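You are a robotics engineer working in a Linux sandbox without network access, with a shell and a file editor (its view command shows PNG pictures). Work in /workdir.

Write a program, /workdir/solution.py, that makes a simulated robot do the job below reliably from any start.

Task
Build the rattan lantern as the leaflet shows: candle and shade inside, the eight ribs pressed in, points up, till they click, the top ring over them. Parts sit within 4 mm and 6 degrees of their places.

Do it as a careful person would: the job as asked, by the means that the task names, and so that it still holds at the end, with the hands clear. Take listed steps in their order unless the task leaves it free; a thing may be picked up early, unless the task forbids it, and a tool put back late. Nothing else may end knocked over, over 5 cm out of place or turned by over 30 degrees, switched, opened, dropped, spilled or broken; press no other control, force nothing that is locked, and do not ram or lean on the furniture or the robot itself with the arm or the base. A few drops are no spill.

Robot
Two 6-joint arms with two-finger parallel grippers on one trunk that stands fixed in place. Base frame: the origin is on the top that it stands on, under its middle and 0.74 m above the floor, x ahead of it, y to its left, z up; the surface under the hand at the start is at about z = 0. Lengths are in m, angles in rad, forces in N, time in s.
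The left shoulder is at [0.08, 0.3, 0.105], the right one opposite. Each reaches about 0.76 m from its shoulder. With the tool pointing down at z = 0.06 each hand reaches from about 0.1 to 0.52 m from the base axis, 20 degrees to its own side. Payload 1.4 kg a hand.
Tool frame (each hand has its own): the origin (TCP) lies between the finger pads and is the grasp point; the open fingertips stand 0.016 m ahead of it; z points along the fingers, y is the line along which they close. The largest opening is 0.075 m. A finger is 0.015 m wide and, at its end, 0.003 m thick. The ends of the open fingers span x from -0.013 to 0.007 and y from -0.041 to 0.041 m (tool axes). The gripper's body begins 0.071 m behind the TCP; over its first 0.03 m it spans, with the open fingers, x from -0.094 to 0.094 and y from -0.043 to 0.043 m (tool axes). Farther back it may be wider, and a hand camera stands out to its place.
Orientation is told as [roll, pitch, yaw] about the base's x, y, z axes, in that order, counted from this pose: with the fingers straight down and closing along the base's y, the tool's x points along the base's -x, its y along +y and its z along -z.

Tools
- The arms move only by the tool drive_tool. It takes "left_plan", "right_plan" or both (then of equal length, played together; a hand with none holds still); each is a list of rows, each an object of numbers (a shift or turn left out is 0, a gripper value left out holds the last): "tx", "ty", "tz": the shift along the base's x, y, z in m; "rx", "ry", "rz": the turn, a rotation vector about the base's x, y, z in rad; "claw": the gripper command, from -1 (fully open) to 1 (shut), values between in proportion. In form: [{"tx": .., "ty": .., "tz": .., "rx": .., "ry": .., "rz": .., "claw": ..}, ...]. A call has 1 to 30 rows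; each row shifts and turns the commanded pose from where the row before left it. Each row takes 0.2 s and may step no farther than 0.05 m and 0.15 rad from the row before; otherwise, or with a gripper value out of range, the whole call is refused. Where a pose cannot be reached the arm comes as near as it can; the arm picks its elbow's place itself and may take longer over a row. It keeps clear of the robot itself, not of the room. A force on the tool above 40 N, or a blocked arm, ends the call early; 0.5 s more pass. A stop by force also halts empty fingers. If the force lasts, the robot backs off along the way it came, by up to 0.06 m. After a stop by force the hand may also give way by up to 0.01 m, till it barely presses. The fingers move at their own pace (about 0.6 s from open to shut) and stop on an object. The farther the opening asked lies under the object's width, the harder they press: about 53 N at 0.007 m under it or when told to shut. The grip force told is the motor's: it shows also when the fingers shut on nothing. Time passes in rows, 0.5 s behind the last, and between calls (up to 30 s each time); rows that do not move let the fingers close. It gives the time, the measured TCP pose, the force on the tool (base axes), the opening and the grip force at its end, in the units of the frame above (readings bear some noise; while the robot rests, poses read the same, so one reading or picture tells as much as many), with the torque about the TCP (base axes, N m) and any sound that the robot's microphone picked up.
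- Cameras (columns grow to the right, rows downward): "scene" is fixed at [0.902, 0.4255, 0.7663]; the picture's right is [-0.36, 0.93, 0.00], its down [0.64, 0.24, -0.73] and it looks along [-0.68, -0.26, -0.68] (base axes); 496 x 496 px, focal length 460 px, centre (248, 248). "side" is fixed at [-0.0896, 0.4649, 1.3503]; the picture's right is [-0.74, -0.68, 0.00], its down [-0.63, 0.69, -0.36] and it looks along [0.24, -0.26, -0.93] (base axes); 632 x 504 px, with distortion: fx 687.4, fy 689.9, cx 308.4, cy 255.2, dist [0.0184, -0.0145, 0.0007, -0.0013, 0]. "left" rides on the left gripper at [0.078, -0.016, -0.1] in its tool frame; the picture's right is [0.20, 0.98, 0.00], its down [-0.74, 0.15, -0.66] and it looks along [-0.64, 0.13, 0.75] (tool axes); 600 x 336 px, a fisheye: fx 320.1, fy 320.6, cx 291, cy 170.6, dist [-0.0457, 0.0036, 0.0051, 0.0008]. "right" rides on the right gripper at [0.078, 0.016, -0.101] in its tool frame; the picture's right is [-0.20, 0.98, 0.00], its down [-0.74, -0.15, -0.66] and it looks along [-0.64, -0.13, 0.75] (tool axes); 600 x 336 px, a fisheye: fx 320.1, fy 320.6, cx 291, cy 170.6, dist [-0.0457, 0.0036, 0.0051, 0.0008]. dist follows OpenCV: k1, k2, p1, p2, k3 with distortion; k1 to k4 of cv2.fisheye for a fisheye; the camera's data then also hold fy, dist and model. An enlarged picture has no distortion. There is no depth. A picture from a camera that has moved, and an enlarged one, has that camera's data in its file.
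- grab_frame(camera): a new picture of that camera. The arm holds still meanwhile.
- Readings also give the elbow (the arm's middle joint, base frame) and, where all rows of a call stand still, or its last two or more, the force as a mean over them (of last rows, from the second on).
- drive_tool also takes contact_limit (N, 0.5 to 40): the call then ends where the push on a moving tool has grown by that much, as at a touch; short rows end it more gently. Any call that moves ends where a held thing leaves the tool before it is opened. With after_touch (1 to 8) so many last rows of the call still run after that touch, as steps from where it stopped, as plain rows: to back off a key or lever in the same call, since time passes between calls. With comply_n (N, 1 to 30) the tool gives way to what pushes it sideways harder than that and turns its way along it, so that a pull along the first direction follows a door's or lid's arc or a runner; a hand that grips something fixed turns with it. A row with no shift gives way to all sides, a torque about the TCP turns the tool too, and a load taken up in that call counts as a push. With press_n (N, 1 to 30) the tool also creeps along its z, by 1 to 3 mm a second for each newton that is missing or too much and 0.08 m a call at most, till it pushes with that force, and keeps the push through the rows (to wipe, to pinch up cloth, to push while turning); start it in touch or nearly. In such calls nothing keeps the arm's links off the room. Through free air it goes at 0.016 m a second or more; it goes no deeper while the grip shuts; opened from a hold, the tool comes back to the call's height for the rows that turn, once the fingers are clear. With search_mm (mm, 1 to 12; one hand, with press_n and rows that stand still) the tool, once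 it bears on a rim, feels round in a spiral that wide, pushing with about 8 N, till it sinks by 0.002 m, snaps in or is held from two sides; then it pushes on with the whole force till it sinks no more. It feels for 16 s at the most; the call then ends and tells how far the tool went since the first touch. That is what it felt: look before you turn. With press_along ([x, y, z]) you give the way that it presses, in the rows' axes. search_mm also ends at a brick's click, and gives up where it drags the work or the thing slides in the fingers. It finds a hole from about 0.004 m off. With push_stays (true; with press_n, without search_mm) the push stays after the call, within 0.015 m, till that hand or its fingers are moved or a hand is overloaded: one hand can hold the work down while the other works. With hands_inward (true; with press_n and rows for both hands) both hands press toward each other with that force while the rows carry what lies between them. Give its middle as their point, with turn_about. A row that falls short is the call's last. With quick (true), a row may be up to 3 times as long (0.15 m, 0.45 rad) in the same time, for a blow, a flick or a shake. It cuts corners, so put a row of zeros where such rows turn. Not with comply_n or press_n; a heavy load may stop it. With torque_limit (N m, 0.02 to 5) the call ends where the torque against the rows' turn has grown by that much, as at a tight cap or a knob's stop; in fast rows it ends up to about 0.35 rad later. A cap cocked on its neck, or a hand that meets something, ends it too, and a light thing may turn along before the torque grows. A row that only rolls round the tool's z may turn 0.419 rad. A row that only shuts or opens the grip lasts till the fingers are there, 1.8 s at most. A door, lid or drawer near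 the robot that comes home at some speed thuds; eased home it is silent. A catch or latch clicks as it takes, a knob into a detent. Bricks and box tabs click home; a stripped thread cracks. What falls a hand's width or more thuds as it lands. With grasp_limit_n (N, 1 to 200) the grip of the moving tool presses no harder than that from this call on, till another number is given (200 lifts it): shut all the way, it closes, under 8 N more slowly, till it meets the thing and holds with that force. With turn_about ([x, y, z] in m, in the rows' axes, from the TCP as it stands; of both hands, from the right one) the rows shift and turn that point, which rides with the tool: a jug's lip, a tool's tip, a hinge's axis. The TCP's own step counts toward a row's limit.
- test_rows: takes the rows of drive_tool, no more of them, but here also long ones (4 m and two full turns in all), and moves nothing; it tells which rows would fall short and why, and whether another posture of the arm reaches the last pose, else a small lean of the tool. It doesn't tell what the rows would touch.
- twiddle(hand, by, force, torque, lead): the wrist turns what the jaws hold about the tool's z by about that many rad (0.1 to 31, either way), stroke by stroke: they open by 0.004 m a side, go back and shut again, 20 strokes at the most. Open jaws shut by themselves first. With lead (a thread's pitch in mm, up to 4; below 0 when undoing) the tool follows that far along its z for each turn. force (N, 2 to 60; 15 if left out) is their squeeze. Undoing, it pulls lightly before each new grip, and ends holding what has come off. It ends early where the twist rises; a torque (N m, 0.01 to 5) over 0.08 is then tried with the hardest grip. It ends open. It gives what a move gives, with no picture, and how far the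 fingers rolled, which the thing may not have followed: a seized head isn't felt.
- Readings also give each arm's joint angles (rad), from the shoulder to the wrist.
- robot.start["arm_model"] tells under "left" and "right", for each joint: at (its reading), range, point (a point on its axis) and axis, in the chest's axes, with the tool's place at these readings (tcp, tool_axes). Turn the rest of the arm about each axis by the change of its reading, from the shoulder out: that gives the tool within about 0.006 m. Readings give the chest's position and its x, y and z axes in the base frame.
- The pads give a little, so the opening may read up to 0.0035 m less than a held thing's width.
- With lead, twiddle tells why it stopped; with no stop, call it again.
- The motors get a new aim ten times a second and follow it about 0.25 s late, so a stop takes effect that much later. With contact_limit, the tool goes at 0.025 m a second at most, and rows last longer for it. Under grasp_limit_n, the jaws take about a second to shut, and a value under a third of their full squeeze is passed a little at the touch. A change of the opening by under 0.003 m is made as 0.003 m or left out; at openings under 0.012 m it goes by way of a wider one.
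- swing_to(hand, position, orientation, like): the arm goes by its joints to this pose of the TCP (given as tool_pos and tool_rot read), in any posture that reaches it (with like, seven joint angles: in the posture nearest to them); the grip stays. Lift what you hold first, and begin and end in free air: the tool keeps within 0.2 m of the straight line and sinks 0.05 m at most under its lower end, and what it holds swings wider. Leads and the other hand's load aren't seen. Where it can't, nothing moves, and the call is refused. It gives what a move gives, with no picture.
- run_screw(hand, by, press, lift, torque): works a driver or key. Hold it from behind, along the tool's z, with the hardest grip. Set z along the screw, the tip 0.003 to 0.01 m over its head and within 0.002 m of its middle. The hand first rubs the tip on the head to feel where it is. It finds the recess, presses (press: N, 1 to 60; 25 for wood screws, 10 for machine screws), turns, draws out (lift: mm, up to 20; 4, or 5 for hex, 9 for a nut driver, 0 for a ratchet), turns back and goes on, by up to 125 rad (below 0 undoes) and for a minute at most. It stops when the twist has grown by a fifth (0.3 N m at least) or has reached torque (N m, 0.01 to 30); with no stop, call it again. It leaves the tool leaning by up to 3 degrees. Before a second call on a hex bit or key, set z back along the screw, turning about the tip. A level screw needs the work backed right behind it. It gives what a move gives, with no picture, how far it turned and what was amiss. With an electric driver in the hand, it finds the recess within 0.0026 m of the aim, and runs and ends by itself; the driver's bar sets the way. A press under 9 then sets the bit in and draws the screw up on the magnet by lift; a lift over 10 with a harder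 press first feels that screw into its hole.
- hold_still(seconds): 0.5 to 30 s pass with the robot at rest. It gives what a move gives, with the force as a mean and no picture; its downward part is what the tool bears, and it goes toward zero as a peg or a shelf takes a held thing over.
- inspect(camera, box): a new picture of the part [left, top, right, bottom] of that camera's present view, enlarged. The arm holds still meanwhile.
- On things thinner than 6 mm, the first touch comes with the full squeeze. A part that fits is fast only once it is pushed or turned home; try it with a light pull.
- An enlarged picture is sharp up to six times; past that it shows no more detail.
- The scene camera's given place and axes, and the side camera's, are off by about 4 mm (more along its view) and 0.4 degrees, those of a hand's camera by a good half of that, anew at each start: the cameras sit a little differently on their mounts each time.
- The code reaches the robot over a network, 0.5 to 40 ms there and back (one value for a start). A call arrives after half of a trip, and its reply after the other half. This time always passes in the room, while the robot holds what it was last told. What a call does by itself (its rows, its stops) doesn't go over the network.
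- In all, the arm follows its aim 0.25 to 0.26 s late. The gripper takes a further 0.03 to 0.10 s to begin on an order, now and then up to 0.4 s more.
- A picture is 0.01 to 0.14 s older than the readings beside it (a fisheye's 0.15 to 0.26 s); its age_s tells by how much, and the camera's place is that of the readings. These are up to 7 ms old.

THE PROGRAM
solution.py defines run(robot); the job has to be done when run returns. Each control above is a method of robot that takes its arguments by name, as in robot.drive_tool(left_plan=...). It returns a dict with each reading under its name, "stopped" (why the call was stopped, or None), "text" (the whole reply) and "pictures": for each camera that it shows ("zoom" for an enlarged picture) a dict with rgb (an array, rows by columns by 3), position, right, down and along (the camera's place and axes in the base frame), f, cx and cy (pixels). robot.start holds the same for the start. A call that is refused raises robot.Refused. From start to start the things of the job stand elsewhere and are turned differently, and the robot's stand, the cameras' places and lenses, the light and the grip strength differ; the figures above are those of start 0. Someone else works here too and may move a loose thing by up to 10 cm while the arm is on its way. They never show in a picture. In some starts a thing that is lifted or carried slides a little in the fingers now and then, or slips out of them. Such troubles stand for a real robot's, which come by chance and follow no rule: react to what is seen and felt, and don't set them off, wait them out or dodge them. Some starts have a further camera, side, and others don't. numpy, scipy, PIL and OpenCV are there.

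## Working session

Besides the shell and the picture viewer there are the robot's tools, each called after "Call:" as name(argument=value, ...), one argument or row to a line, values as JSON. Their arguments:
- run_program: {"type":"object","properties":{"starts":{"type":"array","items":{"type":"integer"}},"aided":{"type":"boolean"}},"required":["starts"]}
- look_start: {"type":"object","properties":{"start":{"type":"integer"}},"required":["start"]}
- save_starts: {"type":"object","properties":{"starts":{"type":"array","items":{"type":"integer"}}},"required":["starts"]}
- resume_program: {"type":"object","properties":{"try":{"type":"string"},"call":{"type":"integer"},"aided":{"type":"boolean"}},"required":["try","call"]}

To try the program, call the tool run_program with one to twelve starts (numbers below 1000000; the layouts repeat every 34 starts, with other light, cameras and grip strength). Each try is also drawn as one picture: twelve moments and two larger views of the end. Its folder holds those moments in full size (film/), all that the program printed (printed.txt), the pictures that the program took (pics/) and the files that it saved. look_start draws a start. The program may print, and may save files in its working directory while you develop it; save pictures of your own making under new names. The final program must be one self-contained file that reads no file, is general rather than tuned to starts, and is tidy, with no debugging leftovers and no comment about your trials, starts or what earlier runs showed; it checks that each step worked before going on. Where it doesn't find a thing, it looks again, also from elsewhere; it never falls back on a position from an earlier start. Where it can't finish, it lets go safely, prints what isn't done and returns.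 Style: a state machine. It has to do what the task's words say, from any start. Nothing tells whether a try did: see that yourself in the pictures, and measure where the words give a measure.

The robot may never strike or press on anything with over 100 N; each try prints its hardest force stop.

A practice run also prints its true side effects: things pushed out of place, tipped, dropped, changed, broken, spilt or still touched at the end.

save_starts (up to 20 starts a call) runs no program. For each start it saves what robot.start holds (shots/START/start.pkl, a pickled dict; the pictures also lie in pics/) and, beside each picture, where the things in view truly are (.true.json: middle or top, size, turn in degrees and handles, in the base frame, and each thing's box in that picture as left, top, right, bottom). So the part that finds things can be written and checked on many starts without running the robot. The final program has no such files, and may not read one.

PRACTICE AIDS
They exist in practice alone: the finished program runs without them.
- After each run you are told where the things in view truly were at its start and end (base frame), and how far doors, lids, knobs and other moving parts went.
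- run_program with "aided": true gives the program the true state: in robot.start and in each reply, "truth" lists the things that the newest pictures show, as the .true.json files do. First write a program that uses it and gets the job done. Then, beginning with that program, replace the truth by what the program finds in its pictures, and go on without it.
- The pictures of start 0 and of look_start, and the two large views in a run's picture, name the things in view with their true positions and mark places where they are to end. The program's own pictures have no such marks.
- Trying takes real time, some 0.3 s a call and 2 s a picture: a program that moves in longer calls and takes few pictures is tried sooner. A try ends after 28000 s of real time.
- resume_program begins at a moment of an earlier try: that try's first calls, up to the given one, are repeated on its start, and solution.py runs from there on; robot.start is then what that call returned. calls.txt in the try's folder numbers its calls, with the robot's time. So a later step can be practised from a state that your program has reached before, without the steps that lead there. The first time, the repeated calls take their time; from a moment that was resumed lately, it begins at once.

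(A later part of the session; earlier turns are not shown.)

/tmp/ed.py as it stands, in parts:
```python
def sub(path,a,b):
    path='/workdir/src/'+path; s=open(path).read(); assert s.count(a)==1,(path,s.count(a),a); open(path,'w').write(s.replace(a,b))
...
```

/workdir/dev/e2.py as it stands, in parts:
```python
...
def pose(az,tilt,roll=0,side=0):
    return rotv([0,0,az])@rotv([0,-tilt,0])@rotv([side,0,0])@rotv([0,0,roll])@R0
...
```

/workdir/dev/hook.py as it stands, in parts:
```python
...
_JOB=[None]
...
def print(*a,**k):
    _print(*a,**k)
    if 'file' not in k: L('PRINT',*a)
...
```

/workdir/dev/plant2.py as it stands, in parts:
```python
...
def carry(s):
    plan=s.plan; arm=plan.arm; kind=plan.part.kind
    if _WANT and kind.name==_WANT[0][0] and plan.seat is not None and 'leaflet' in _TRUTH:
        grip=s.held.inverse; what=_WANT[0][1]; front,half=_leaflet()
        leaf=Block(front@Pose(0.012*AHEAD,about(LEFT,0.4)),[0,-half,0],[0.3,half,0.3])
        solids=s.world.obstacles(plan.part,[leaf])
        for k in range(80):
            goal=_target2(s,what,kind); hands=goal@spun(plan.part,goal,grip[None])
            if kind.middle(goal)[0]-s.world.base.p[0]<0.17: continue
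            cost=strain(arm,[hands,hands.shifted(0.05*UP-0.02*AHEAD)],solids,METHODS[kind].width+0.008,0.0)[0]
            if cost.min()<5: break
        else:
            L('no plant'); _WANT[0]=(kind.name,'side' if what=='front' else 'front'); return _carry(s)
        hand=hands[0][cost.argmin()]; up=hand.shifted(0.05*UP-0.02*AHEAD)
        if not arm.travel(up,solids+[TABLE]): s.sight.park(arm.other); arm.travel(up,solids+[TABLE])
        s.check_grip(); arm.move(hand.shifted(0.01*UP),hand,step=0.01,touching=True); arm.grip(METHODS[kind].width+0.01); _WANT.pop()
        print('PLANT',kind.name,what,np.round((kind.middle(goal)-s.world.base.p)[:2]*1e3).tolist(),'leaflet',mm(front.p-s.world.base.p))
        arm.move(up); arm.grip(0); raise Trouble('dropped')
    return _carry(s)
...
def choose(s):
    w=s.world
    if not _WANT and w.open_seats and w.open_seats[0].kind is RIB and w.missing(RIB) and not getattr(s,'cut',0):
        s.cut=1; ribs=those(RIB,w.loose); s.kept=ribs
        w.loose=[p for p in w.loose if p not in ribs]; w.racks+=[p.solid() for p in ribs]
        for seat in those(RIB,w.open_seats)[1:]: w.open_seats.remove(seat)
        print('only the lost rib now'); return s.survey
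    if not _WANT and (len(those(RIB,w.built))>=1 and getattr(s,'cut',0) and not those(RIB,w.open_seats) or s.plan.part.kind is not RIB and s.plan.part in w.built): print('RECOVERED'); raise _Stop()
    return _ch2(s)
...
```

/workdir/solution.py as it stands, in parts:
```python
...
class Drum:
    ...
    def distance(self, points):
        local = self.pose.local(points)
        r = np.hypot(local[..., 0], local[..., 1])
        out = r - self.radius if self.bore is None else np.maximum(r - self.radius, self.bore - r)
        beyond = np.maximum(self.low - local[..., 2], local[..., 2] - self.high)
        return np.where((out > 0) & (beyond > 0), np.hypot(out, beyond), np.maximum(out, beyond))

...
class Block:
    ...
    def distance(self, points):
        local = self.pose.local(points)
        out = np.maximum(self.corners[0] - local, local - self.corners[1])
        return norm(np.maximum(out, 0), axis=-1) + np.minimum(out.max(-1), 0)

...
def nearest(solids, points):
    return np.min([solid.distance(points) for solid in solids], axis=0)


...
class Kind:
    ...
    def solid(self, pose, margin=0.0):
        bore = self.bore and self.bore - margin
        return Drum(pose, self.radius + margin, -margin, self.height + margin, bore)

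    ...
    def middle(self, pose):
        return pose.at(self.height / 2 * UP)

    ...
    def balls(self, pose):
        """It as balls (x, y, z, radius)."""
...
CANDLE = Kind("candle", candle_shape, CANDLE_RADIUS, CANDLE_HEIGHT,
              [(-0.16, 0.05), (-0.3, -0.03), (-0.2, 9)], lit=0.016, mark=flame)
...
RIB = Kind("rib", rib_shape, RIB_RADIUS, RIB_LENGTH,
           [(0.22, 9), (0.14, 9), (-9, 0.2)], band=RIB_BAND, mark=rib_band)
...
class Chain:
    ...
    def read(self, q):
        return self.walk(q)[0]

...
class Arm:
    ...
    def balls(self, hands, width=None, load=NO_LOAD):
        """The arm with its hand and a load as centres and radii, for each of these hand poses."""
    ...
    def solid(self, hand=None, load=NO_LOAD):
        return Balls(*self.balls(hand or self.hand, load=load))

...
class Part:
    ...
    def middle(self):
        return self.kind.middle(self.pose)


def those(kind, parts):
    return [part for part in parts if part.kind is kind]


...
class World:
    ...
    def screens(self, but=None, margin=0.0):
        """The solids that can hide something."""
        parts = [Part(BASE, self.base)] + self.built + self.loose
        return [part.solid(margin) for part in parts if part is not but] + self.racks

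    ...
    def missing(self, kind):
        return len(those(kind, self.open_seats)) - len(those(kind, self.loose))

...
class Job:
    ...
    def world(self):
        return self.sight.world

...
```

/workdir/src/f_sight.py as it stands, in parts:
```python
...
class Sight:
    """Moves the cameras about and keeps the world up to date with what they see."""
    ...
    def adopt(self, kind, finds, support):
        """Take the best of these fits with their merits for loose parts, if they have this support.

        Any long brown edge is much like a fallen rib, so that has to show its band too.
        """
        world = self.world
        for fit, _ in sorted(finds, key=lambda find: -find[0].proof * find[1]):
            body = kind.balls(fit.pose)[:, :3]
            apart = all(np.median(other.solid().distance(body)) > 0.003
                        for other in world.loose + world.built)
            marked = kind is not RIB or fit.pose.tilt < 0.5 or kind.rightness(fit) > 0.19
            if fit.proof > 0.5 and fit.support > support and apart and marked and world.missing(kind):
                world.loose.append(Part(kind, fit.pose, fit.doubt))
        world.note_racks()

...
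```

```bash
cd /workdir; cat > /tmp/e3.py <<'E'
exec(open('/tmp/ed.py').read())
sub('f_sight.py','''            body = kind.balls(fit.pose)[:, :3]
            apart = all(np.median(other.solid().distance(body)) > 0.003
                        for other in world.loose + world.built)
''','''            apart = np.median(nearest(world.screens(), kind.balls(fit.pose)[:, :3])) > 0.002
''')
s=open('/workdir/dev/plant2.py').read()
s=s.replace("or s.plan.part.kind is not RIB and","or s.plan and s.plan.part.kind is CANDLE and")
s=s.replace("if kind.middle(goal)[0]-s.world.base.p[0]<0.17: continue","if kind.middle(goal)[0]-s.world.base.p[0]<(0.19 if kind is RIB else 0.165) and k<60: continue")
s+='''
_ad=Sight.adopt
def adopt(s,kind,finds,support):
    if getattr(_JOB[0],'cut',0): finds=[f for f in finds if f[0].pose.tilt>0.5]
    return _ad(s,kind,finds,support)
Sight.adopt=adopt
'''
s=s.replace("w.loose=[p for p in w.loose if p not in ribs]; w.racks+=[p.solid() for p in ribs]","w.loose=[p for p in w.loose if p not in ribs]; w.racks+=[p.solid(0.003) for p in ribs]")
s=s.replace("w.missing(RIB) and not getattr(s,'cut',0):\n        s.cut=1; ribs=those(RIB,w.loose); s.kept=ribs","not getattr(s,'cut',0):\n        s.cut=1; ribs=[p for p in those(RIB,w.loose) if p.pose.tilt<0.5]")
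s=s.replace("print('only the lost rib now'); return s.survey","print('only the lost rib now',w.missing(RIB)); s.n0=len(w.built)")
s=s.replace("len(those(RIB,w.built))>=1 and getattr(s,'cut',0) and not those(RIB,w.open_seats)","getattr(s,'cut',0) and len(w.built)>s.n0")
open('/workdir/dev/plant2.py','w').write(s)
E
python /tmp/e3.py; tail -20 dev/plant2.py
cat > dev/opt.py <<'E'
_OPT.update(PLANT2=[('rib','front'),('rib','side'),('rib','side'),('candle','side')],VIEWS=False,STOP=lambda s,n: s.setbacks>6)
E
./build.sh dev/hook.py dev/plant2.py; python -m py_compile solution.py
```

```text
        arm.move(up); arm.grip(0); raise Trouble('dropped')
    return _carry(s)
Job.carry=carry
_ch2=Job.choose
def choose(s):
    w=s.world
    if not _WANT and w.open_seats and w.open_seats[0].kind is RIB and not getattr(s,'cut',0):
        s.cut=1; ribs=[p for p in those(RIB,w.loose) if p.pose.tilt<0.5]
        w.loose=[p for p in w.loose if p not in ribs]; w.racks+=[p.solid(0.003) for p in ribs]
        for seat in those(RIB,w.open_seats)[1:]: w.open_seats.remove(seat)
        print('only the lost rib now',w.missing(RIB)); s.n0=len(w.built)
    if not _WANT and (getattr(s,'cut',0) and len(w.built)>s.n0 or s.plan and s.plan.part.kind is CANDLE and s.plan.part in w.built): print('RECOVERED'); raise _Stop()
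    return _ch2(s)
Job.choose=choose

_ad=Sight.adopt
def adopt(s,kind,finds,support):
    if getattr(_JOB[0],'cut',0): finds=[f for f in finds if f[0].pose.tilt>0.5]
    return _ad(s,kind,finds,support)
Sight.adopt=adopt
```

Call:
run_program(
  starts=[0,2,4,5,6,11,14,20,21,22,23,33],
  aided=true,
)

```text
start 0: the program ran to its end; ended at 743 s after 693 calls; force stops 0; side effects: none; picture: runs/057_start0/film.png
truly, at the start (base frame, m): battery candle middle [0.251, 0.382, 0.047], turned -117.0 degrees; woven shade middle [0.229, 0.511, 0.062], turned 80.0 degrees; top ring middle [0.395, 0.345, 0.017], turned -90.0 degrees; cane rib middle [0.285, -0.04, 0.084], turned -90.0 degrees; cane rib middle [0.285, -0.095, 0.084], turned -90.0 degrees; cane rib middle [0.285, -0.15, 0.084], turned -90.0 degrees; cane rib middle [0.285, -0.205, 0.084], turned -90.0 degrees; cane rib middle [0.37, -0.04, 0.084], turned -90.0 degrees; cane rib middle [0.37, -0.095, 0.084], turned -90.0 degrees; cane rib middle [0.37, -0.15, 0.084], turned -90.0 degrees; cane rib middle [0.37, -0.205, 0.084], turned -90.0 degrees; lantern base middle [0.32, 0.15, 0.024], turned -90.0 degrees; lantern work board middle [0.34, 0.15, 0.018], turned -90.0 degrees; leaflet middle [0.626, 0.228, 0.133], turned -88.0 degrees; teal work t-shirt middle [0.466, 0.698, 0.046], its own corners (two of the hem, then the upper outer ends) [[0.509, 0.797, 0.002], [0.49, 0.765, 0.002], [0.426, 0.795, 0.031], [0.44, 0.794, 0.004]], the middle of its top edge [0.445, 0.64, 0.079], 12% lying open
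truly, at the end (base frame, m): battery candle middle [0.32, 0.148, 0.069], turned 165.0 degrees; woven shade middle [0.321, 0.148, 0.084], turned -4.0 degrees; top ring middle [0.32, 0.149, 0.144], turned -134.0 degrees; cane rib middle [0.36, 0.109, 0.092], turned -70.0 degrees; cane rib middle [0.262, 0.147, 0.092], turned -30.0 degrees; cane rib middle [0.32, 0.091, 0.092], turned -91.0 degrees; cane rib middle [0.28, 0.107, 0.092], turned -50.0 degrees; cane rib middle [0.376, 0.149, 0.092], turned -36.0 degrees; cane rib middle [0.278, 0.188, 0.092], turned -30.0 degrees; cane rib middle [0.359, 0.189, 0.092], turned -55.0 degrees; cane rib middle [0.318, 0.205, 0.092], turned -18.0 degrees; lantern base middle [0.319, 0.148, 0.024], turned -89.0 degrees; lantern work board middle [0.34, 0.15, 0.018], turned -90.0 degrees; teal work t-shirt middle [0.466, 0.698, 0.046], its own corners (two of the hem, then the upper outer ends) [[0.509, 0.797, 0.002], [0.49, 0.765, 0.002], [0.426, 0.795, 0.031], [0.44, 0.794, 0.004]], the middle of its top edge [0.445, 0.64, 0.079], 12% lying open
All parts are in their places; 8 of 8 ribs were heard to click.
1081 s, 693 calls

start 2: the program ran to its end; ended at 957 s after 840 calls; force stops 0; side effects: none; picture: runs/057_start2/film.png
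truly, at the start (base frame, m): battery candle middle [0.202, 0.429, 0.047], turned 134.0 degrees; woven shade middle [0.31, 0.485, 0.062], turned -90.0 degrees; top ring middle [0.395, 0.345, 0.017], turned -90.0 degrees; cane rib middle [0.285, -0.04, 0.084], turned -90.0 degrees; cane rib middle [0.285, -0.095, 0.084], turned -90.0 degrees; cane rib middle [0.285, -0.15, 0.084], turned -90.0 degrees; cane rib middle [0.285, -0.205, 0.084], turned -90.0 degrees; cane rib middle [0.37, -0.04, 0.084], turned -90.0 degrees; cane rib middle [0.37, -0.095, 0.084], turned -90.0 degrees; cane rib middle [0.37, -0.15, 0.084], turned -90.0 degrees; cane rib middle [0.37, -0.205, 0.084], turned -90.0 degrees; lantern base middle [0.32, 0.15, 0.024], turned -90.0 degrees; lantern work board middle [0.34, 0.15, 0.018], turned -90.0 degrees; leaflet middle [0.631, 0.22, 0.133], turned -91.0 degrees; teal work t-shirt middle [0.466, 0.698, 0.046], its own corners (two of the hem, then the upper outer ends) [[0.509, 0.797, 0.002], [0.49, 0.765, 0.002], [0.426, 0.795, 0.031], [0.44, 0.794, 0.004]], the middle of its top edge [0.445, 0.64, 0.079], 12% lying open
truly, at the end (base frame, m): battery candle middle [0.322, 0.149, 0.069], turned 36.0 degrees; woven shade middle [0.323, 0.149, 0.084], turned -152.0 degrees; top ring middle [0.321, 0.151, 0.144], turned -134.0 degrees; cane rib middle [0.362, 0.11, 0.092], turned -71.0 degrees; cane rib middle [0.28, 0.189, 0.092], turned -36.0 degrees; cane rib middle [0.361, 0.19, 0.092], turned -52.0 degrees; cane rib middle [0.281, 0.109, 0.092], turned -50.0 degrees; cane rib middle [0.378, 0.15, 0.092], turned -35.0 degrees; cane rib middle [0.264, 0.149, 0.092], turned -35.0 degrees; cane rib middle [0.322, 0.093, 0.092], turned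 -82.0 degrees; cane rib middle [0.32, 0.206, 0.092], turned -9.0 degrees; lantern base middle [0.321, 0.149, 0.024], turned -89.0 degrees; lantern work board middle [0.34, 0.15, 0.018], turned -90.0 degrees; teal work t-shirt middle [0.466, 0.698, 0.046], its own corners (two of the hem, then the upper outer ends) [[0.509, 0.797, 0.002], [0.49, 0.765, 0.002], [0.426, 0.795, 0.031], [0.44, 0.794, 0.004]], the middle of its top edge [0.445, 0.64, 0.079], 12% lying open
All parts are in their places; 8 of 8 ribs were heard to click.
1242 s, 840 calls

start 4: the program ran to its end; ended at 1160 s after 810 calls; force stops 0; side effects: none; picture: runs/057_start4/film.png
truly, at the start (base frame, m): battery candle middle [0.223, 0.351, 0.047], turned 127.0 degrees; woven shade middle [0.23, 0.499, 0.062], turned 135.0 degrees; top ring middle [0.395, 0.345, 0.017], turned -90.0 degrees; cane rib middle [0.285, -0.04, 0.084], turned -90.0 degrees; cane rib middle [0.285, -0.095, 0.084], turned -90.0 degrees; cane rib middle [0.285, -0.15, 0.084], turned -90.0 degrees; cane rib middle [0.285, -0.205, 0.084], turned -90.0 degrees; cane rib middle [0.37, -0.04, 0.084], turned -90.0 degrees; cane rib middle [0.37, -0.095, 0.084], turned -90.0 degrees; cane rib middle [0.37, -0.15, 0.084], turned -90.0 degrees; cane rib middle [0.37, -0.205, 0.084], turned -90.0 degrees; lantern base middle [0.32, 0.15, 0.024], turned -90.0 degrees; leaflet middle [0.626, 0.242, 0.133], turned -86.0 degrees; lantern work board middle [0.34, 0.15, 0.018], turned -90.0 degrees; teal work t-shirt middle [0.466, 0.698, 0.046], its own corners (two of the hem, then the upper outer ends) [[0.509, 0.797, 0.002], [0.49, 0.765, 0.002], [0.426, 0.795, 0.031], [0.44, 0.794, 0.004]],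 the middle of its top edge [0.445, 0.64, 0.079], 12% lying open
truly, at the end (base frame, m): battery candle middle [0.322, 0.149, 0.069], turned 47.0 degrees; woven shade middle [0.322, 0.15, 0.084], turned 57.0 degrees; top ring middle [0.395, 0.345, 0.017], turned -90.0 degrees; cane rib middle [0.285, -0.04, 0.084], turned -90.0 degrees; cane rib middle [0.285, -0.095, 0.084], turned -90.0 degrees; cane rib middle [0.285, -0.15, 0.084], turned -90.0 degrees; cane rib middle [0.285, -0.205, 0.084], turned -90.0 degrees; cane rib middle [0.37, -0.04, 0.084], turned -90.0 degrees; cane rib middle [0.37, -0.095, 0.084], turned -90.0 degrees; cane rib middle [0.321, 0.207, 0.092], turned 162.0 degrees; cane rib middle [0.371, -0.204, 0.084], turned -86.0 degrees; lantern base middle [0.321, 0.15, 0.024], turned -90.0 degrees; lantern work board middle [0.34, 0.15, 0.018], turned -90.0 degrees; leaflet middle [0.633, 0.245, 0.133], turned -85.0 degrees
grasp: the right arm stopped in row 5 (right hand): the held thing left the tool; the commanded pose is now the measured one
PLANT rib front [203.0, -84.0] leaflet [206.4, 85.7, -9.0]
carry: dropped
only the lost rib now 1
approach: the rib is not where it was seen
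grasp: the rib is not in the fingers
approach: the rib is not where it was seen
The rib is laid down, to be taken anew.
RECOVERED
stopped
1401 s, 810 calls

start 5: the program ran to its end; ended at 1795 s after 1153 calls; force stops 0; side effects: none; picture: runs/057_start5/film.png
truly, at the start (base frame, m): battery candle middle [0.212, 0.418, 0.047], turned -60.0 degrees; woven shade middle [0.31, 0.485, 0.062], turned -90.0 degrees; top ring middle [0.395, 0.345, 0.017], turned -90.0 degrees; cane rib middle [0.285, -0.04, 0.084], turned -90.0 degrees; cane rib middle [0.285, -0.095, 0.084], turned -90.0 degrees; cane rib middle [0.285, -0.15, 0.084], turned -90.0 degrees; cane rib middle [0.285, -0.205, 0.084], turned -90.0 degrees; cane rib middle [0.37, -0.04, 0.084], turned -90.0 degrees; cane rib middle [0.37, -0.095, 0.084], turned -90.0 degrees; cane rib middle [0.37, -0.15, 0.084], turned -90.0 degrees; cane rib middle [0.37, -0.205, 0.084], turned -90.0 degrees; lantern base middle [0.32, 0.15, 0.024], turned -90.0 degrees; lantern work board middle [0.34, 0.15, 0.018], turned -90.0 degrees; leaflet middle [0.627, 0.208, 0.133], turned -91.0 degrees; teal work t-shirt middle [0.466, 0.698, 0.046], its own corners (two of the hem, then the upper outer ends) [[0.509, 0.797, 0.002], [0.49, 0.765, 0.002], [0.426, 0.795, 0.031], [0.44, 0.794, 0.004]], the middle of its top edge [0.445, 0.64, 0.079], 12% lying open
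truly, at the end (base frame, m): battery candle middle [0.32, 0.149, 0.069], turned -159.0 degrees; woven shade middle [0.319, 0.149, 0.084], turned -161.0 degrees; top ring middle [0.395, 0.345, 0.017], turned -90.0 degrees; cane rib middle [0.285, -0.04, 0.084], turned -90.0 degrees; cane rib middle [0.285, -0.095, 0.084], turned -90.0 degrees; cane rib middle [0.285, -0.15, 0.084], turned -90.0 degrees; cane rib middle [0.285, -0.205, 0.084], turned -90.0 degrees; cane rib middle [0.37, -0.04, 0.084], turned -90.0 degrees; cane rib middle [0.37, -0.095, 0.084], turned -90.0 degrees; cane rib middle [0.37, -0.15, 0.084], turned -90.0 degrees; cane rib middle [0.32, 0.207, 0.092], turned 36.0 degrees; lantern base middle [0.32, 0.15, 0.024], turned -90.0 degrees; lantern work board middle [0.34, 0.15, 0.018], turned -90.0 degrees; leaflet middle [0.627, 0.208, 0.133], turned -91.0 degrees; teal work t-shirt middle [0.466, 0.698, 0.046], its own corners (two of the hem, then the upper outer ends) [[0.509, 0.797, 0.002], [0.49, 0.765, 0.002], [0.426, 0.795, 0.031], [0.44, 0.794, 0.004]], the middle of its top edge [0.445, 0.64, 0.079], 12% lying open
PLANT rib side [256.0, -266.0] leaflet [213.0, 63.6, -9.0]
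carry: dropped
only the lost rib now 1
choose: no arm can take the rib as it seems to lie
choose: no arm can take the rib as it seems to lie
The rib is laid down, to be taken anew.
RECOVERED
stopped
1713 s, 1153 calls

start 6: the program ran to its end; ended at 754 s after 532 calls; force stops 0; side effects: none; picture: runs/057_start6/film.png
truly, at the start (base frame, m): battery candle middle [0.268, 0.343, 0.047], turned -38.0 degrees; woven shade middle [0.31, 0.485, 0.062], turned -90.0 degrees; top ring middle [0.395, 0.345, 0.017], turned -90.0 degrees; cane rib middle [0.285, -0.04, 0.084], turned -90.0 degrees; cane rib middle [0.285, -0.095, 0.084], turned -90.0 degrees; cane rib middle [0.285, -0.15, 0.084], turned -90.0 degrees; cane rib middle [0.285, -0.205, 0.084], turned -90.0 degrees; cane rib middle [0.37, -0.04, 0.084], turned -90.0 degrees; cane rib middle [0.37, -0.095, 0.084], turned -90.0 degrees; cane rib middle [0.37, -0.15, 0.084], turned -90.0 degrees; cane rib middle [0.37, -0.205, 0.084], turned -90.0 degrees; lantern base middle [0.32, 0.15, 0.024], turned -90.0 degrees; leaflet middle [0.611, 0.228, 0.133], turned -87.0 degrees; lantern work board middle [0.34, 0.15, 0.018], turned -90.0 degrees; teal work t-shirt middle [0.466, 0.698, 0.046], its own corners (two of the hem, then the upper outer ends) [[0.509, 0.797, 0.002], [0.49, 0.765, 0.002], [0.426, 0.795, 0.031], [0.44, 0.794, 0.004]], the middle of its top edge [0.445, 0.64, 0.079], 12% lying open
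truly, at the end (base frame, m): battery candle middle [0.32, 0.151, 0.069], turned -109.0 degrees; woven shade middle [0.322, 0.151, 0.084], turned -155.0 degrees; top ring middle [0.395, 0.345, 0.017], turned -90.0 degrees; cane rib middle [0.285, -0.04, 0.084], turned -90.0 degrees; cane rib middle [0.285, -0.095, 0.084], turned -90.0 degrees; cane rib middle [0.285, -0.15, 0.084], turned -90.0 degrees; cane rib middle [0.285, -0.205, 0.084], turned -90.0 degrees; cane rib middle [0.37, -0.04, 0.084], turned -90.0 degrees; cane rib middle [0.37, -0.095, 0.084], turned -90.0 degrees; cane rib middle [0.37, -0.15, 0.084], turned -90.0 degrees; cane rib middle [0.321, 0.208, 0.092], turned -57.0 degrees; lantern base middle [0.32, 0.151, 0.024], turned -91.0 degrees; lantern work board middle [0.34, 0.15, 0.018], turned -90.0 degrees; leaflet middle [0.611, 0.228, 0.133], turned -87.0 degrees; teal work t-shirt middle [0.466, 0.698, 0.046], its own corners (two of the hem, then the upper outer ends) [[0.509, 0.797, 0.002], [0.49, 0.765, 0.002], [0.426, 0.795, 0.031], [0.44, 0.794, 0.004]], the middle of its top edge [0.445, 0.64, 0.079], 12% lying open
PLANT rib side [251.0, -239.0] leaflet [195.4, 69.7, -9.0]
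carry: dropped
only the lost rib now 1
RECOVERED
stopped
977 s, 532 calls

start 11: the program ran to its end; ended at 1353 s after 894 calls; force stops 0; side effects: ln rib7 is still touched; picture: runs/057_start11/film.png
truly, at the start (base frame, m): battery candle middle [0.241, 0.377, 0.047], turned 46.0 degrees; woven shade middle [0.255, 0.509, 0.062], turned 78.0 degrees; top ring middle [0.395, 0.345, 0.017], turned -90.0 degrees; cane rib middle [0.285, -0.04, 0.084], turned -90.0 degrees; cane rib middle [0.285, -0.095, 0.084], turned -90.0 degrees; cane rib middle [0.285, -0.15, 0.084], turned -90.0 degrees; cane rib middle [0.285, -0.205, 0.084], turned -90.0 degrees; cane rib middle [0.37, -0.04, 0.084], turned -90.0 degrees; cane rib middle [0.37, -0.095, 0.084], turned -90.0 degrees; cane rib middle [0.37, -0.15, 0.084], turned -90.0 degrees; cane rib middle [0.37, -0.205, 0.084], turned -90.0 degrees; lantern base middle [0.32, 0.15, 0.024], turned -90.0 degrees; leaflet middle [0.607, 0.208, 0.133], turned -93.0 degrees; lantern work board middle [0.34, 0.15, 0.018], turned -90.0 degrees; teal work t-shirt middle [0.466, 0.698, 0.046], its own corners (two of the hem, then the upper outer ends) [[0.509, 0.797, 0.002], [0.49, 0.765, 0.002], [0.426, 0.795, 0.031], [0.44, 0.794, 0.004]], the middle of its top edge [0.445, 0.64, 0.079], 12% lying open
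truly, at the end (base frame, m): battery candle middle [0.32, 0.149, 0.069], turned -33.0 degrees; woven shade middle [0.32, 0.15, 0.084], turned 6.0 degrees; top ring middle [0.395, 0.345, 0.017], turned -90.0 degrees; cane rib middle [0.285, -0.04, 0.084], turned -90.0 degrees; cane rib middle [0.285, -0.095, 0.084], turned -90.0 degrees; cane rib middle [0.285, -0.15, 0.084], turned -90.0 degrees; cane rib middle [0.285, -0.205, 0.084], turned -90.0 degrees; cane rib middle [0.37, -0.04, 0.084], turned -90.0 degrees; cane rib middle [0.37, -0.095, 0.084], turned -90.0 degrees; cane rib middle [0.37, -0.15, 0.084], turned -90.0 degrees; cane rib middle [0.535, -0.241, 0.084], turned 23.0 degrees; lantern work board middle [0.34, 0.15, 0.018], turned -90.0 degrees; teal work t-shirt middle [0.466, 0.698, 0.046], its own corners (two of the hem, then the upper outer ends) [[0.509, 0.797, 0.002], [0.49, 0.765, 0.002], [0.426, 0.795, 0.031], [0.44, 0.794, 0.004]], the middle of its top edge [0.445, 0.64, 0.079], 12% lying open; lantern base middle [0.32, 0.15, 0.024], turned -90.0 degrees; leaflet middle [0.607, 0.208, 0.133], turned -93.0 degrees
PLANT rib side [208.0, -296.0] leaflet [184.5, 57.0, -9.0]
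carry: dropped
only the lost rib now 1
grasp: the rib is not in the fingers
carry: the right arm has no free way
carry: the right arm has no free way
carry: the right arm has no free way
carry: the right arm has no free way
carry: the right arm has no free way
stopped
1434 s, 894 calls

start 14: the program ran to its end; ended at 1001 s after 708 calls; force stops 0; side effects: none; picture: runs/057_start14/film.png
truly, at the start (base frame, m): battery candle middle [0.272, 0.273, 0.047], turned 35.0 degrees; woven shade middle [0.261, 0.514, 0.062], turned -21.0 degrees; top ring middle [0.395, 0.345, 0.017], turned -90.0 degrees; cane rib middle [0.285, -0.04, 0.084], turned -90.0 degrees; cane rib middle [0.285, -0.095, 0.084], turned -90.0 degrees; cane rib middle [0.285, -0.15, 0.084], turned -90.0 degrees; cane rib middle [0.285, -0.205, 0.084], turned -90.0 degrees; cane rib middle [0.37, -0.04, 0.084], turned -90.0 degrees; cane rib middle [0.37, -0.095, 0.084], turned -90.0 degrees; cane rib middle [0.37, -0.15, 0.084], turned -90.0 degrees; cane rib middle [0.37, -0.205, 0.084], turned -90.0 degrees; lantern base middle [0.32, 0.15, 0.024], turned -90.0 degrees; lantern work board middle [0.34, 0.15, 0.018], turned -90.0 degrees; leaflet middle [0.616, 0.12, 0.133], turned -95.0 degrees; teal work t-shirt middle [0.466, 0.698, 0.046], its own corners (two of the hem, then the upper outer ends) [[0.509, 0.797, 0.002], [0.49, 0.765, 0.002], [0.426, 0.795, 0.031], [0.44, 0.794, 0.004]], the middle of its top edge [0.445, 0.64, 0.079], 12% lying open
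truly, at the end (base frame, m): battery candle middle [0.32, 0.151, 0.069], turned -15.0 degrees; woven shade middle [0.321, 0.151, 0.084], turned -109.0 degrees; top ring middle [0.395, 0.345, 0.017], turned -90.0 degrees; cane rib middle [0.285, -0.04, 0.084], turned -90.0 degrees; cane rib middle [0.285, -0.095, 0.084], turned -90.0 degrees; cane rib middle [0.285, -0.15, 0.084], turned -90.0 degrees; cane rib middle [0.285, -0.205, 0.084], turned -90.0 degrees; cane rib middle [0.37, -0.04, 0.084], turned -90.0 degrees; cane rib middle [0.37, -0.095, 0.084], turned -90.0 degrees; cane rib middle [0.37, -0.15, 0.084], turned -90.0 degrees; cane rib middle [0.32, 0.208, 0.092], turned -87.0 degrees; lantern base middle [0.32, 0.151, 0.024], turned -90.0 degrees; lantern work board middle [0.34, 0.15, 0.018], turned -90.0 degrees; leaflet middle [0.616, 0.12, 0.133], turned -95.0 degrees; teal work t-shirt middle [0.466, 0.698, 0.046], its own corners (two of the hem, then the upper outer ends) [[0.509, 0.797, 0.002], [0.49, 0.765, 0.002], [0.426, 0.795, 0.031], [0.44, 0.794, 0.004]], the middle of its top edge [0.445, 0.64, 0.079], 12% lying open
PLANT rib side [191.0, -346.0] leaflet [198.3, -19.2, -9.0]
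carry: dropped
only the lost rib now 1
The rib is laid down, to be taken anew.
RECOVERED
stopped
1252 s, 708 calls

start 20: the program ran to its end; ended at 975 s after 670 calls; force stops 0; side effects: none; picture: runs/057_start20/film.png
truly, at the start (base frame, m): battery candle middle [0.216, 0.38, 0.047], turned 0.0 degrees; woven shade middle [0.262, 0.509, 0.062], turned 27.0 degrees; top ring middle [0.395, 0.345, 0.017], turned -90.0 degrees; cane rib middle [0.285, -0.04, 0.084], turned -90.0 degrees; cane rib middle [0.285, -0.095, 0.084], turned -90.0 degrees; cane rib middle [0.285, -0.15, 0.084], turned -90.0 degrees; cane rib middle [0.285, -0.205, 0.084], turned -90.0 degrees; cane rib middle [0.37, -0.04, 0.084], turned -90.0 degrees; cane rib middle [0.37, -0.095, 0.084], turned -90.0 degrees; cane rib middle [0.37, -0.15, 0.084], turned -90.0 degrees; cane rib middle [0.37, -0.205, 0.084], turned -90.0 degrees; lantern base middle [0.32, 0.15, 0.024], turned -90.0 degrees; leaflet middle [0.616, 0.245, 0.133], turned -90.0 degrees; lantern work board middle [0.34, 0.15, 0.018], turned -90.0 degrees; teal work t-shirt middle [0.466, 0.698, 0.046], its own corners (two of the hem, then the upper outer ends) [[0.509, 0.797, 0.002], [0.49, 0.765, 0.002], [0.426, 0.795, 0.031], [0.44, 0.794, 0.004]], the middle of its top edge [0.445, 0.64, 0.079], 12% lying open
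truly, at the end (base frame, m): battery candle middle [0.321, 0.15, 0.069], turned -90.0 degrees; woven shade middle [0.321, 0.15, 0.084], turned -54.0 degrees; top ring middle [0.395, 0.345, 0.017], turned -90.0 degrees; cane rib middle [0.285, -0.04, 0.084], turned -90.0 degrees; cane rib middle [0.285, -0.095, 0.084], turned -90.0 degrees; cane rib middle [0.285, -0.15, 0.084], turned -90.0 degrees; cane rib middle [0.285, -0.205, 0.084], turned -90.0 degrees; cane rib middle [0.37, -0.04, 0.084], turned -90.0 degrees; cane rib middle [0.37, -0.095, 0.084], turned -90.0 degrees; cane rib middle [0.37, -0.15, 0.084], turned -90.0 degrees; cane rib middle [0.361, 0.191, 0.092], turned -71.0 degrees; lantern base middle [0.32, 0.15, 0.024], turned -90.0 degrees; lantern work board middle [0.34, 0.15, 0.018], turned -90.0 degrees; leaflet middle [0.616, 0.245, 0.133], turned -90.0 degrees; teal work t-shirt middle [0.466, 0.698, 0.046], its own corners (two of the hem, then the upper outer ends) [[0.509, 0.797, 0.002], [0.49, 0.765, 0.002], [0.426, 0.795, 0.031], [0.44, 0.794, 0.004]], the middle of its top edge [0.445, 0.64, 0.079], 12% lying open
PLANT rib side [233.0, -222.0] leaflet [194.6, 92.0, -9.0]
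carry: dropped
only the lost rib now 1
RECOVERED
stopped
1125 s, 670 calls

start 21: the program ran to its end; ended at 1345 s after 916 calls; force stops 0; side effects: none; picture: runs/057_start21/film.png
truly, at the start (base frame, m): battery candle middle [0.222, 0.376, 0.047], turned 31.0 degrees; woven shade middle [0.218, 0.504, 0.062], turned -119.0 degrees; top ring middle [0.371, 0.408, 0.017], turned -87.0 degrees; cane rib middle [0.285, -0.04, 0.084], turned -90.0 degrees; cane rib middle [0.285, -0.095, 0.084], turned -90.0 degrees; cane rib middle [0.285, -0.15, 0.084], turned -90.0 degrees; cane rib middle [0.285, -0.205, 0.084], turned -90.0 degrees; cane rib middle [0.37, -0.04, 0.084], turned -90.0 degrees; cane rib middle [0.37, -0.095, 0.084], turned -90.0 degrees; cane rib middle [0.37, -0.15, 0.084], turned -90.0 degrees; cane rib middle [0.37, -0.205, 0.084], turned -90.0 degrees; lantern base middle [0.32, 0.15, 0.024], turned -90.0 degrees; leaflet middle [0.608, 0.214, 0.133], turned -88.0 degrees; lantern work board middle [0.34, 0.15, 0.018], turned -90.0 degrees; teal work t-shirt middle [0.466, 0.698, 0.046], its own corners (two of the hem, then the upper outer ends) [[0.509, 0.797, 0.002], [0.49, 0.765, 0.002], [0.426, 0.795, 0.031], [0.44, 0.794, 0.004]], the middle of its top edge [0.445, 0.64, 0.079], 12% lying open
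truly, at the end (base frame, m): battery candle middle [0.321, 0.149, 0.069], turned -48.0 degrees; woven shade middle [0.321, 0.15, 0.084], turned 170.0 degrees; top ring middle [0.371, 0.408, 0.017], turned -87.0 degrees; cane rib middle [0.285, -0.04, 0.084], turned -90.0 degrees; cane rib middle [0.285, -0.095, 0.084], turned -90.0 degrees; cane rib middle [0.285, -0.15, 0.084], turned -90.0 degrees; cane rib middle [0.285, -0.205, 0.084], turned -90.0 degrees; cane rib middle [0.37, -0.04, 0.084], turned -90.0 degrees; cane rib middle [0.37, -0.095, 0.084], turned -90.0 degrees; cane rib middle [0.319, 0.207, 0.092], turned 103.0 degrees; cane rib middle [0.37, -0.205, 0.084], turned -90.0 degrees; lantern base middle [0.32, 0.15, 0.024], turned -90.0 degrees; lantern work board middle [0.34, 0.15, 0.018], turned -90.0 degrees; leaflet middle [0.608, 0.214, 0.133], turned -88.0 degrees; teal work t-shirt middle [0.466, 0.698, 0.046], its own corners (two of the hem, then the upper outer ends) [[0.509, 0.797, 0.002], [0.49, 0.765, 0.002], [0.426, 0.795, 0.031], [0.44, 0.794, 0.004]], the middle of its top edge [0.445, 0.64, 0.079], 12% lying open
PLANT rib side [213.0, -259.0] leaflet [189.8, 62.2, -9.0]
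carry: dropped
only the lost rib now 1
survey: no loose rib is in sight
The rib is laid down, to be taken anew.
RECOVERED
stopped
1423 s, 916 calls

start 22: the program ran to its end; ended at 800 s after 559 calls; force stops 0; side effects: none; picture: runs/057_start22/film.png
truly, at the start (base frame, m): battery candle middle [0.204, 0.377, 0.047], turned -117.0 degrees; woven shade middle [0.31, 0.485, 0.062], turned -90.0 degrees; top ring middle [0.395, 0.345, 0.017], turned -90.0 degrees; cane rib middle [0.285, -0.04, 0.084], turned -90.0 degrees; cane rib middle [0.285, -0.095, 0.084], turned -90.0 degrees; cane rib middle [0.285, -0.15, 0.084], turned -90.0 degrees; cane rib middle [0.285, -0.205, 0.084], turned -90.0 degrees; cane rib middle [0.37, -0.04, 0.084], turned -90.0 degrees; cane rib middle [0.37, -0.095, 0.084], turned -90.0 degrees; cane rib middle [0.37, -0.15, 0.084], turned -90.0 degrees; cane rib middle [0.37, -0.205, 0.084], turned -90.0 degrees; lantern base middle [0.32, 0.15, 0.024], turned -90.0 degrees; lantern work board middle [0.34, 0.15, 0.018], turned -90.0 degrees; leaflet middle [0.627, 0.153, 0.133], turned -92.0 degrees; teal work t-shirt middle [0.466, 0.698, 0.046], its own corners (two of the hem, then the upper outer ends) [[0.509, 0.797, 0.002], [0.49, 0.765, 0.002], [0.426, 0.795, 0.031], [0.44, 0.794, 0.004]], the middle of its top edge [0.445, 0.64, 0.079], 12% lying open
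truly, at the end (base frame, m): battery candle middle [0.319, 0.15, 0.069], turned 142.0 degrees; woven shade middle [0.32, 0.15, 0.084], turned -153.0 degrees; top ring middle [0.395, 0.345, 0.017], turned -90.0 degrees; cane rib middle [0.285, -0.04, 0.084], turned -90.0 degrees; cane rib middle [0.285, -0.095, 0.084], turned -90.0 degrees; cane rib middle [0.285, -0.15, 0.084], turned -90.0 degrees; cane rib middle [0.285, -0.205, 0.084], turned -90.0 degrees; cane rib middle [0.37, -0.04, 0.084], turned -90.0 degrees; cane rib middle [0.37, -0.095, 0.084], turned -90.0 degrees; cane rib middle [0.37, -0.15, 0.084], turned -90.0 degrees; cane rib middle [0.32, 0.208, 0.092], turned -59.0 degrees; lantern base middle [0.32, 0.151, 0.024], turned -91.0 degrees; lantern work board middle [0.34, 0.15, 0.018], turned -90.0 degrees; leaflet middle [0.627, 0.153, 0.133], turned -92.0 degrees; teal work t-shirt middle [0.466, 0.698, 0.046], its own corners (two of the hem, then the upper outer ends) [[0.509, 0.797, 0.002], [0.49, 0.765, 0.002], [0.426, 0.795, 0.031], [0.44, 0.794, 0.004]], the middle of its top edge [0.445, 0.64, 0.079], 12% lying open
PLANT rib side [221.0, -319.0] leaflet [213.3, 4.0, -9.0]
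carry: dropped
only the lost rib now 1
The rib is laid down, to be taken anew.
RECOVERED
stopped
1011 s, 559 calls

start 23: the program ran to its end; ended at 850 s after 793 calls; force stops 0; side effects: none; picture: runs/057_start23/film.png
truly, at the start (base frame, m): battery candle middle [0.241, 0.353, 0.047], turned 81.0 degrees; woven shade middle [0.306, 0.514, 0.062], turned -141.0 degrees; top ring middle [0.395, 0.345, 0.017], turned -90.0 degrees; cane rib middle [0.285, -0.04, 0.084], turned -90.0 degrees; cane rib middle [0.285, -0.095, 0.084], turned -90.0 degrees; cane rib middle [0.285, -0.15, 0.084], turned -90.0 degrees; cane rib middle [0.285, -0.205, 0.084], turned -90.0 degrees; cane rib middle [0.37, -0.04, 0.084], turned -90.0 degrees; cane rib middle [0.37, -0.095, 0.084], turned -90.0 degrees; cane rib middle [0.37, -0.15, 0.084], turned -90.0 degrees; cane rib middle [0.37, -0.205, 0.084], turned -90.0 degrees; lantern base middle [0.32, 0.15, 0.024], turned -90.0 degrees; lantern work board middle [0.34, 0.15, 0.018], turned -90.0 degrees; leaflet middle [0.616, 0.114, 0.133], turned -88.0 degrees; teal work t-shirt middle [0.466, 0.698, 0.046], its own corners (two of the hem, then the upper outer ends) [[0.509, 0.797, 0.002], [0.49, 0.765, 0.002], [0.426, 0.795, 0.031], [0.44, 0.794, 0.004]], the middle of its top edge [0.445, 0.64, 0.079], 12% lying open
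truly, at the end (base frame, m): battery candle middle [0.321, 0.149, 0.069], turned 1.0 degrees; woven shade middle [0.321, 0.15, 0.084], turned 146.0 degrees; top ring middle [0.319, 0.149, 0.144], turned -135.0 degrees; cane rib middle [0.28, 0.108, 0.092], turned -96.0 degrees; cane rib middle [0.361, 0.109, 0.092], turned -56.0 degrees; cane rib middle [0.263, 0.148, 0.092], turned -18.0 degrees; cane rib middle [0.321, 0.092, 0.092], turned -70.0 degrees; cane rib middle [0.377, 0.15, 0.092], turned -34.0 degrees; cane rib middle [0.36, 0.19, 0.092], turned -69.0 degrees; cane rib middle [0.319, 0.206, 0.092], turned -17.0 degrees; cane rib middle [0.279, 0.189, 0.092], turned -8.0 degrees; lantern base middle [0.32, 0.149, 0.024], turned -89.0 degrees; lantern work board middle [0.34, 0.15, 0.018], turned -90.0 degrees; teal work t-shirt middle [0.466, 0.698, 0.046], its own corners (two of the hem, then the upper outer ends) [[0.509, 0.797, 0.002], [0.49, 0.765, 0.002], [0.426, 0.795, 0.031], [0.44, 0.794, 0.004]], the middle of its top edge [0.445, 0.64, 0.079], 12% lying open
grasp: the left arm stopped in row 5 (left hand): the held thing left the tool; the commanded pose is now the measured one
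All parts are in their places; 8 of 8 ribs were heard to click.
1202 s, 793 calls

start 33: the program ran to its end; ended at 1046 s after 744 calls; force stops 0; side effects: none; picture: runs/057_start33/film.png
truly, at the start (base frame, m): battery candle middle [0.255, 0.366, 0.047], turned -115.0 degrees; woven shade middle [0.274, 0.506, 0.062], turned -147.0 degrees; top ring middle [0.395, 0.345, 0.017], turned -90.0 degrees; cane rib middle [0.285, -0.04, 0.084], turned -90.0 degrees; cane rib middle [0.285, -0.095, 0.084], turned -90.0 degrees; cane rib middle [0.285, -0.15, 0.084], turned -90.0 degrees; cane rib middle [0.285, -0.205, 0.084], turned -90.0 degrees; cane rib middle [0.37, -0.04, 0.084], turned -90.0 degrees; cane rib middle [0.37, -0.095, 0.084], turned -90.0 degrees; cane rib middle [0.37, -0.15, 0.084], turned -90.0 degrees; cane rib middle [0.37, -0.205, 0.084], turned -90.0 degrees; lantern base middle [0.32, 0.15, 0.024], turned -90.0 degrees; leaflet middle [0.606, 0.233, 0.133], turned -92.0 degrees; lantern work board middle [0.34, 0.15, 0.018], turned -90.0 degrees; teal work t-shirt middle [0.466, 0.698, 0.046], its own corners (two of the hem, then the upper outer ends) [[0.509, 0.797, 0.002], [0.49, 0.765, 0.002], [0.426, 0.795, 0.031], [0.44, 0.794, 0.004]], the middle of its top edge [0.445, 0.64, 0.079], 12% lying open
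truly, at the end (base frame, m): battery candle middle [0.321, 0.151, 0.069], turned 166.0 degrees; woven shade middle [0.319, 0.151, 0.084], turned 159.0 degrees; top ring middle [0.395, 0.345, 0.017], turned -90.0 degrees; cane rib middle [0.285, -0.04, 0.084], turned -90.0 degrees; cane rib middle [0.285, -0.095, 0.084], turned -90.0 degrees; cane rib middle [0.285, -0.15, 0.084], turned -90.0 degrees; cane rib middle [0.285, -0.205, 0.084], turned -90.0 degrees; cane rib middle [0.37, -0.04, 0.084], turned -90.0 degrees; cane rib middle [0.37, -0.095, 0.084], turned -90.0 degrees; cane rib middle [0.361, 0.191, 0.092], turned -32.0 degrees; cane rib middle [0.32, 0.208, 0.092], turned -18.0 degrees; leaflet middle [0.606, 0.233, 0.133], turned -92.0 degrees; lantern base middle [0.32, 0.151, 0.024], turned -90.0 degrees; lantern work board middle [0.34, 0.15, 0.018], turned -90.0 degrees; teal work t-shirt middle [0.466, 0.698, 0.046], its own corners (two of the hem, then the upper outer ends) [[0.509, 0.797, 0.002], [0.49, 0.765, 0.002], [0.426, 0.795, 0.031], [0.44, 0.794, 0.004]], the middle of its top edge [0.445, 0.64, 0.079], 12% lying open
PLANT rib side [214.0, -238.0] leaflet [191.5, 82.0, -9.0]
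carry: dropped
only the lost rib now 1
RECOVERED
stopped
1268 s, 744 calls
```

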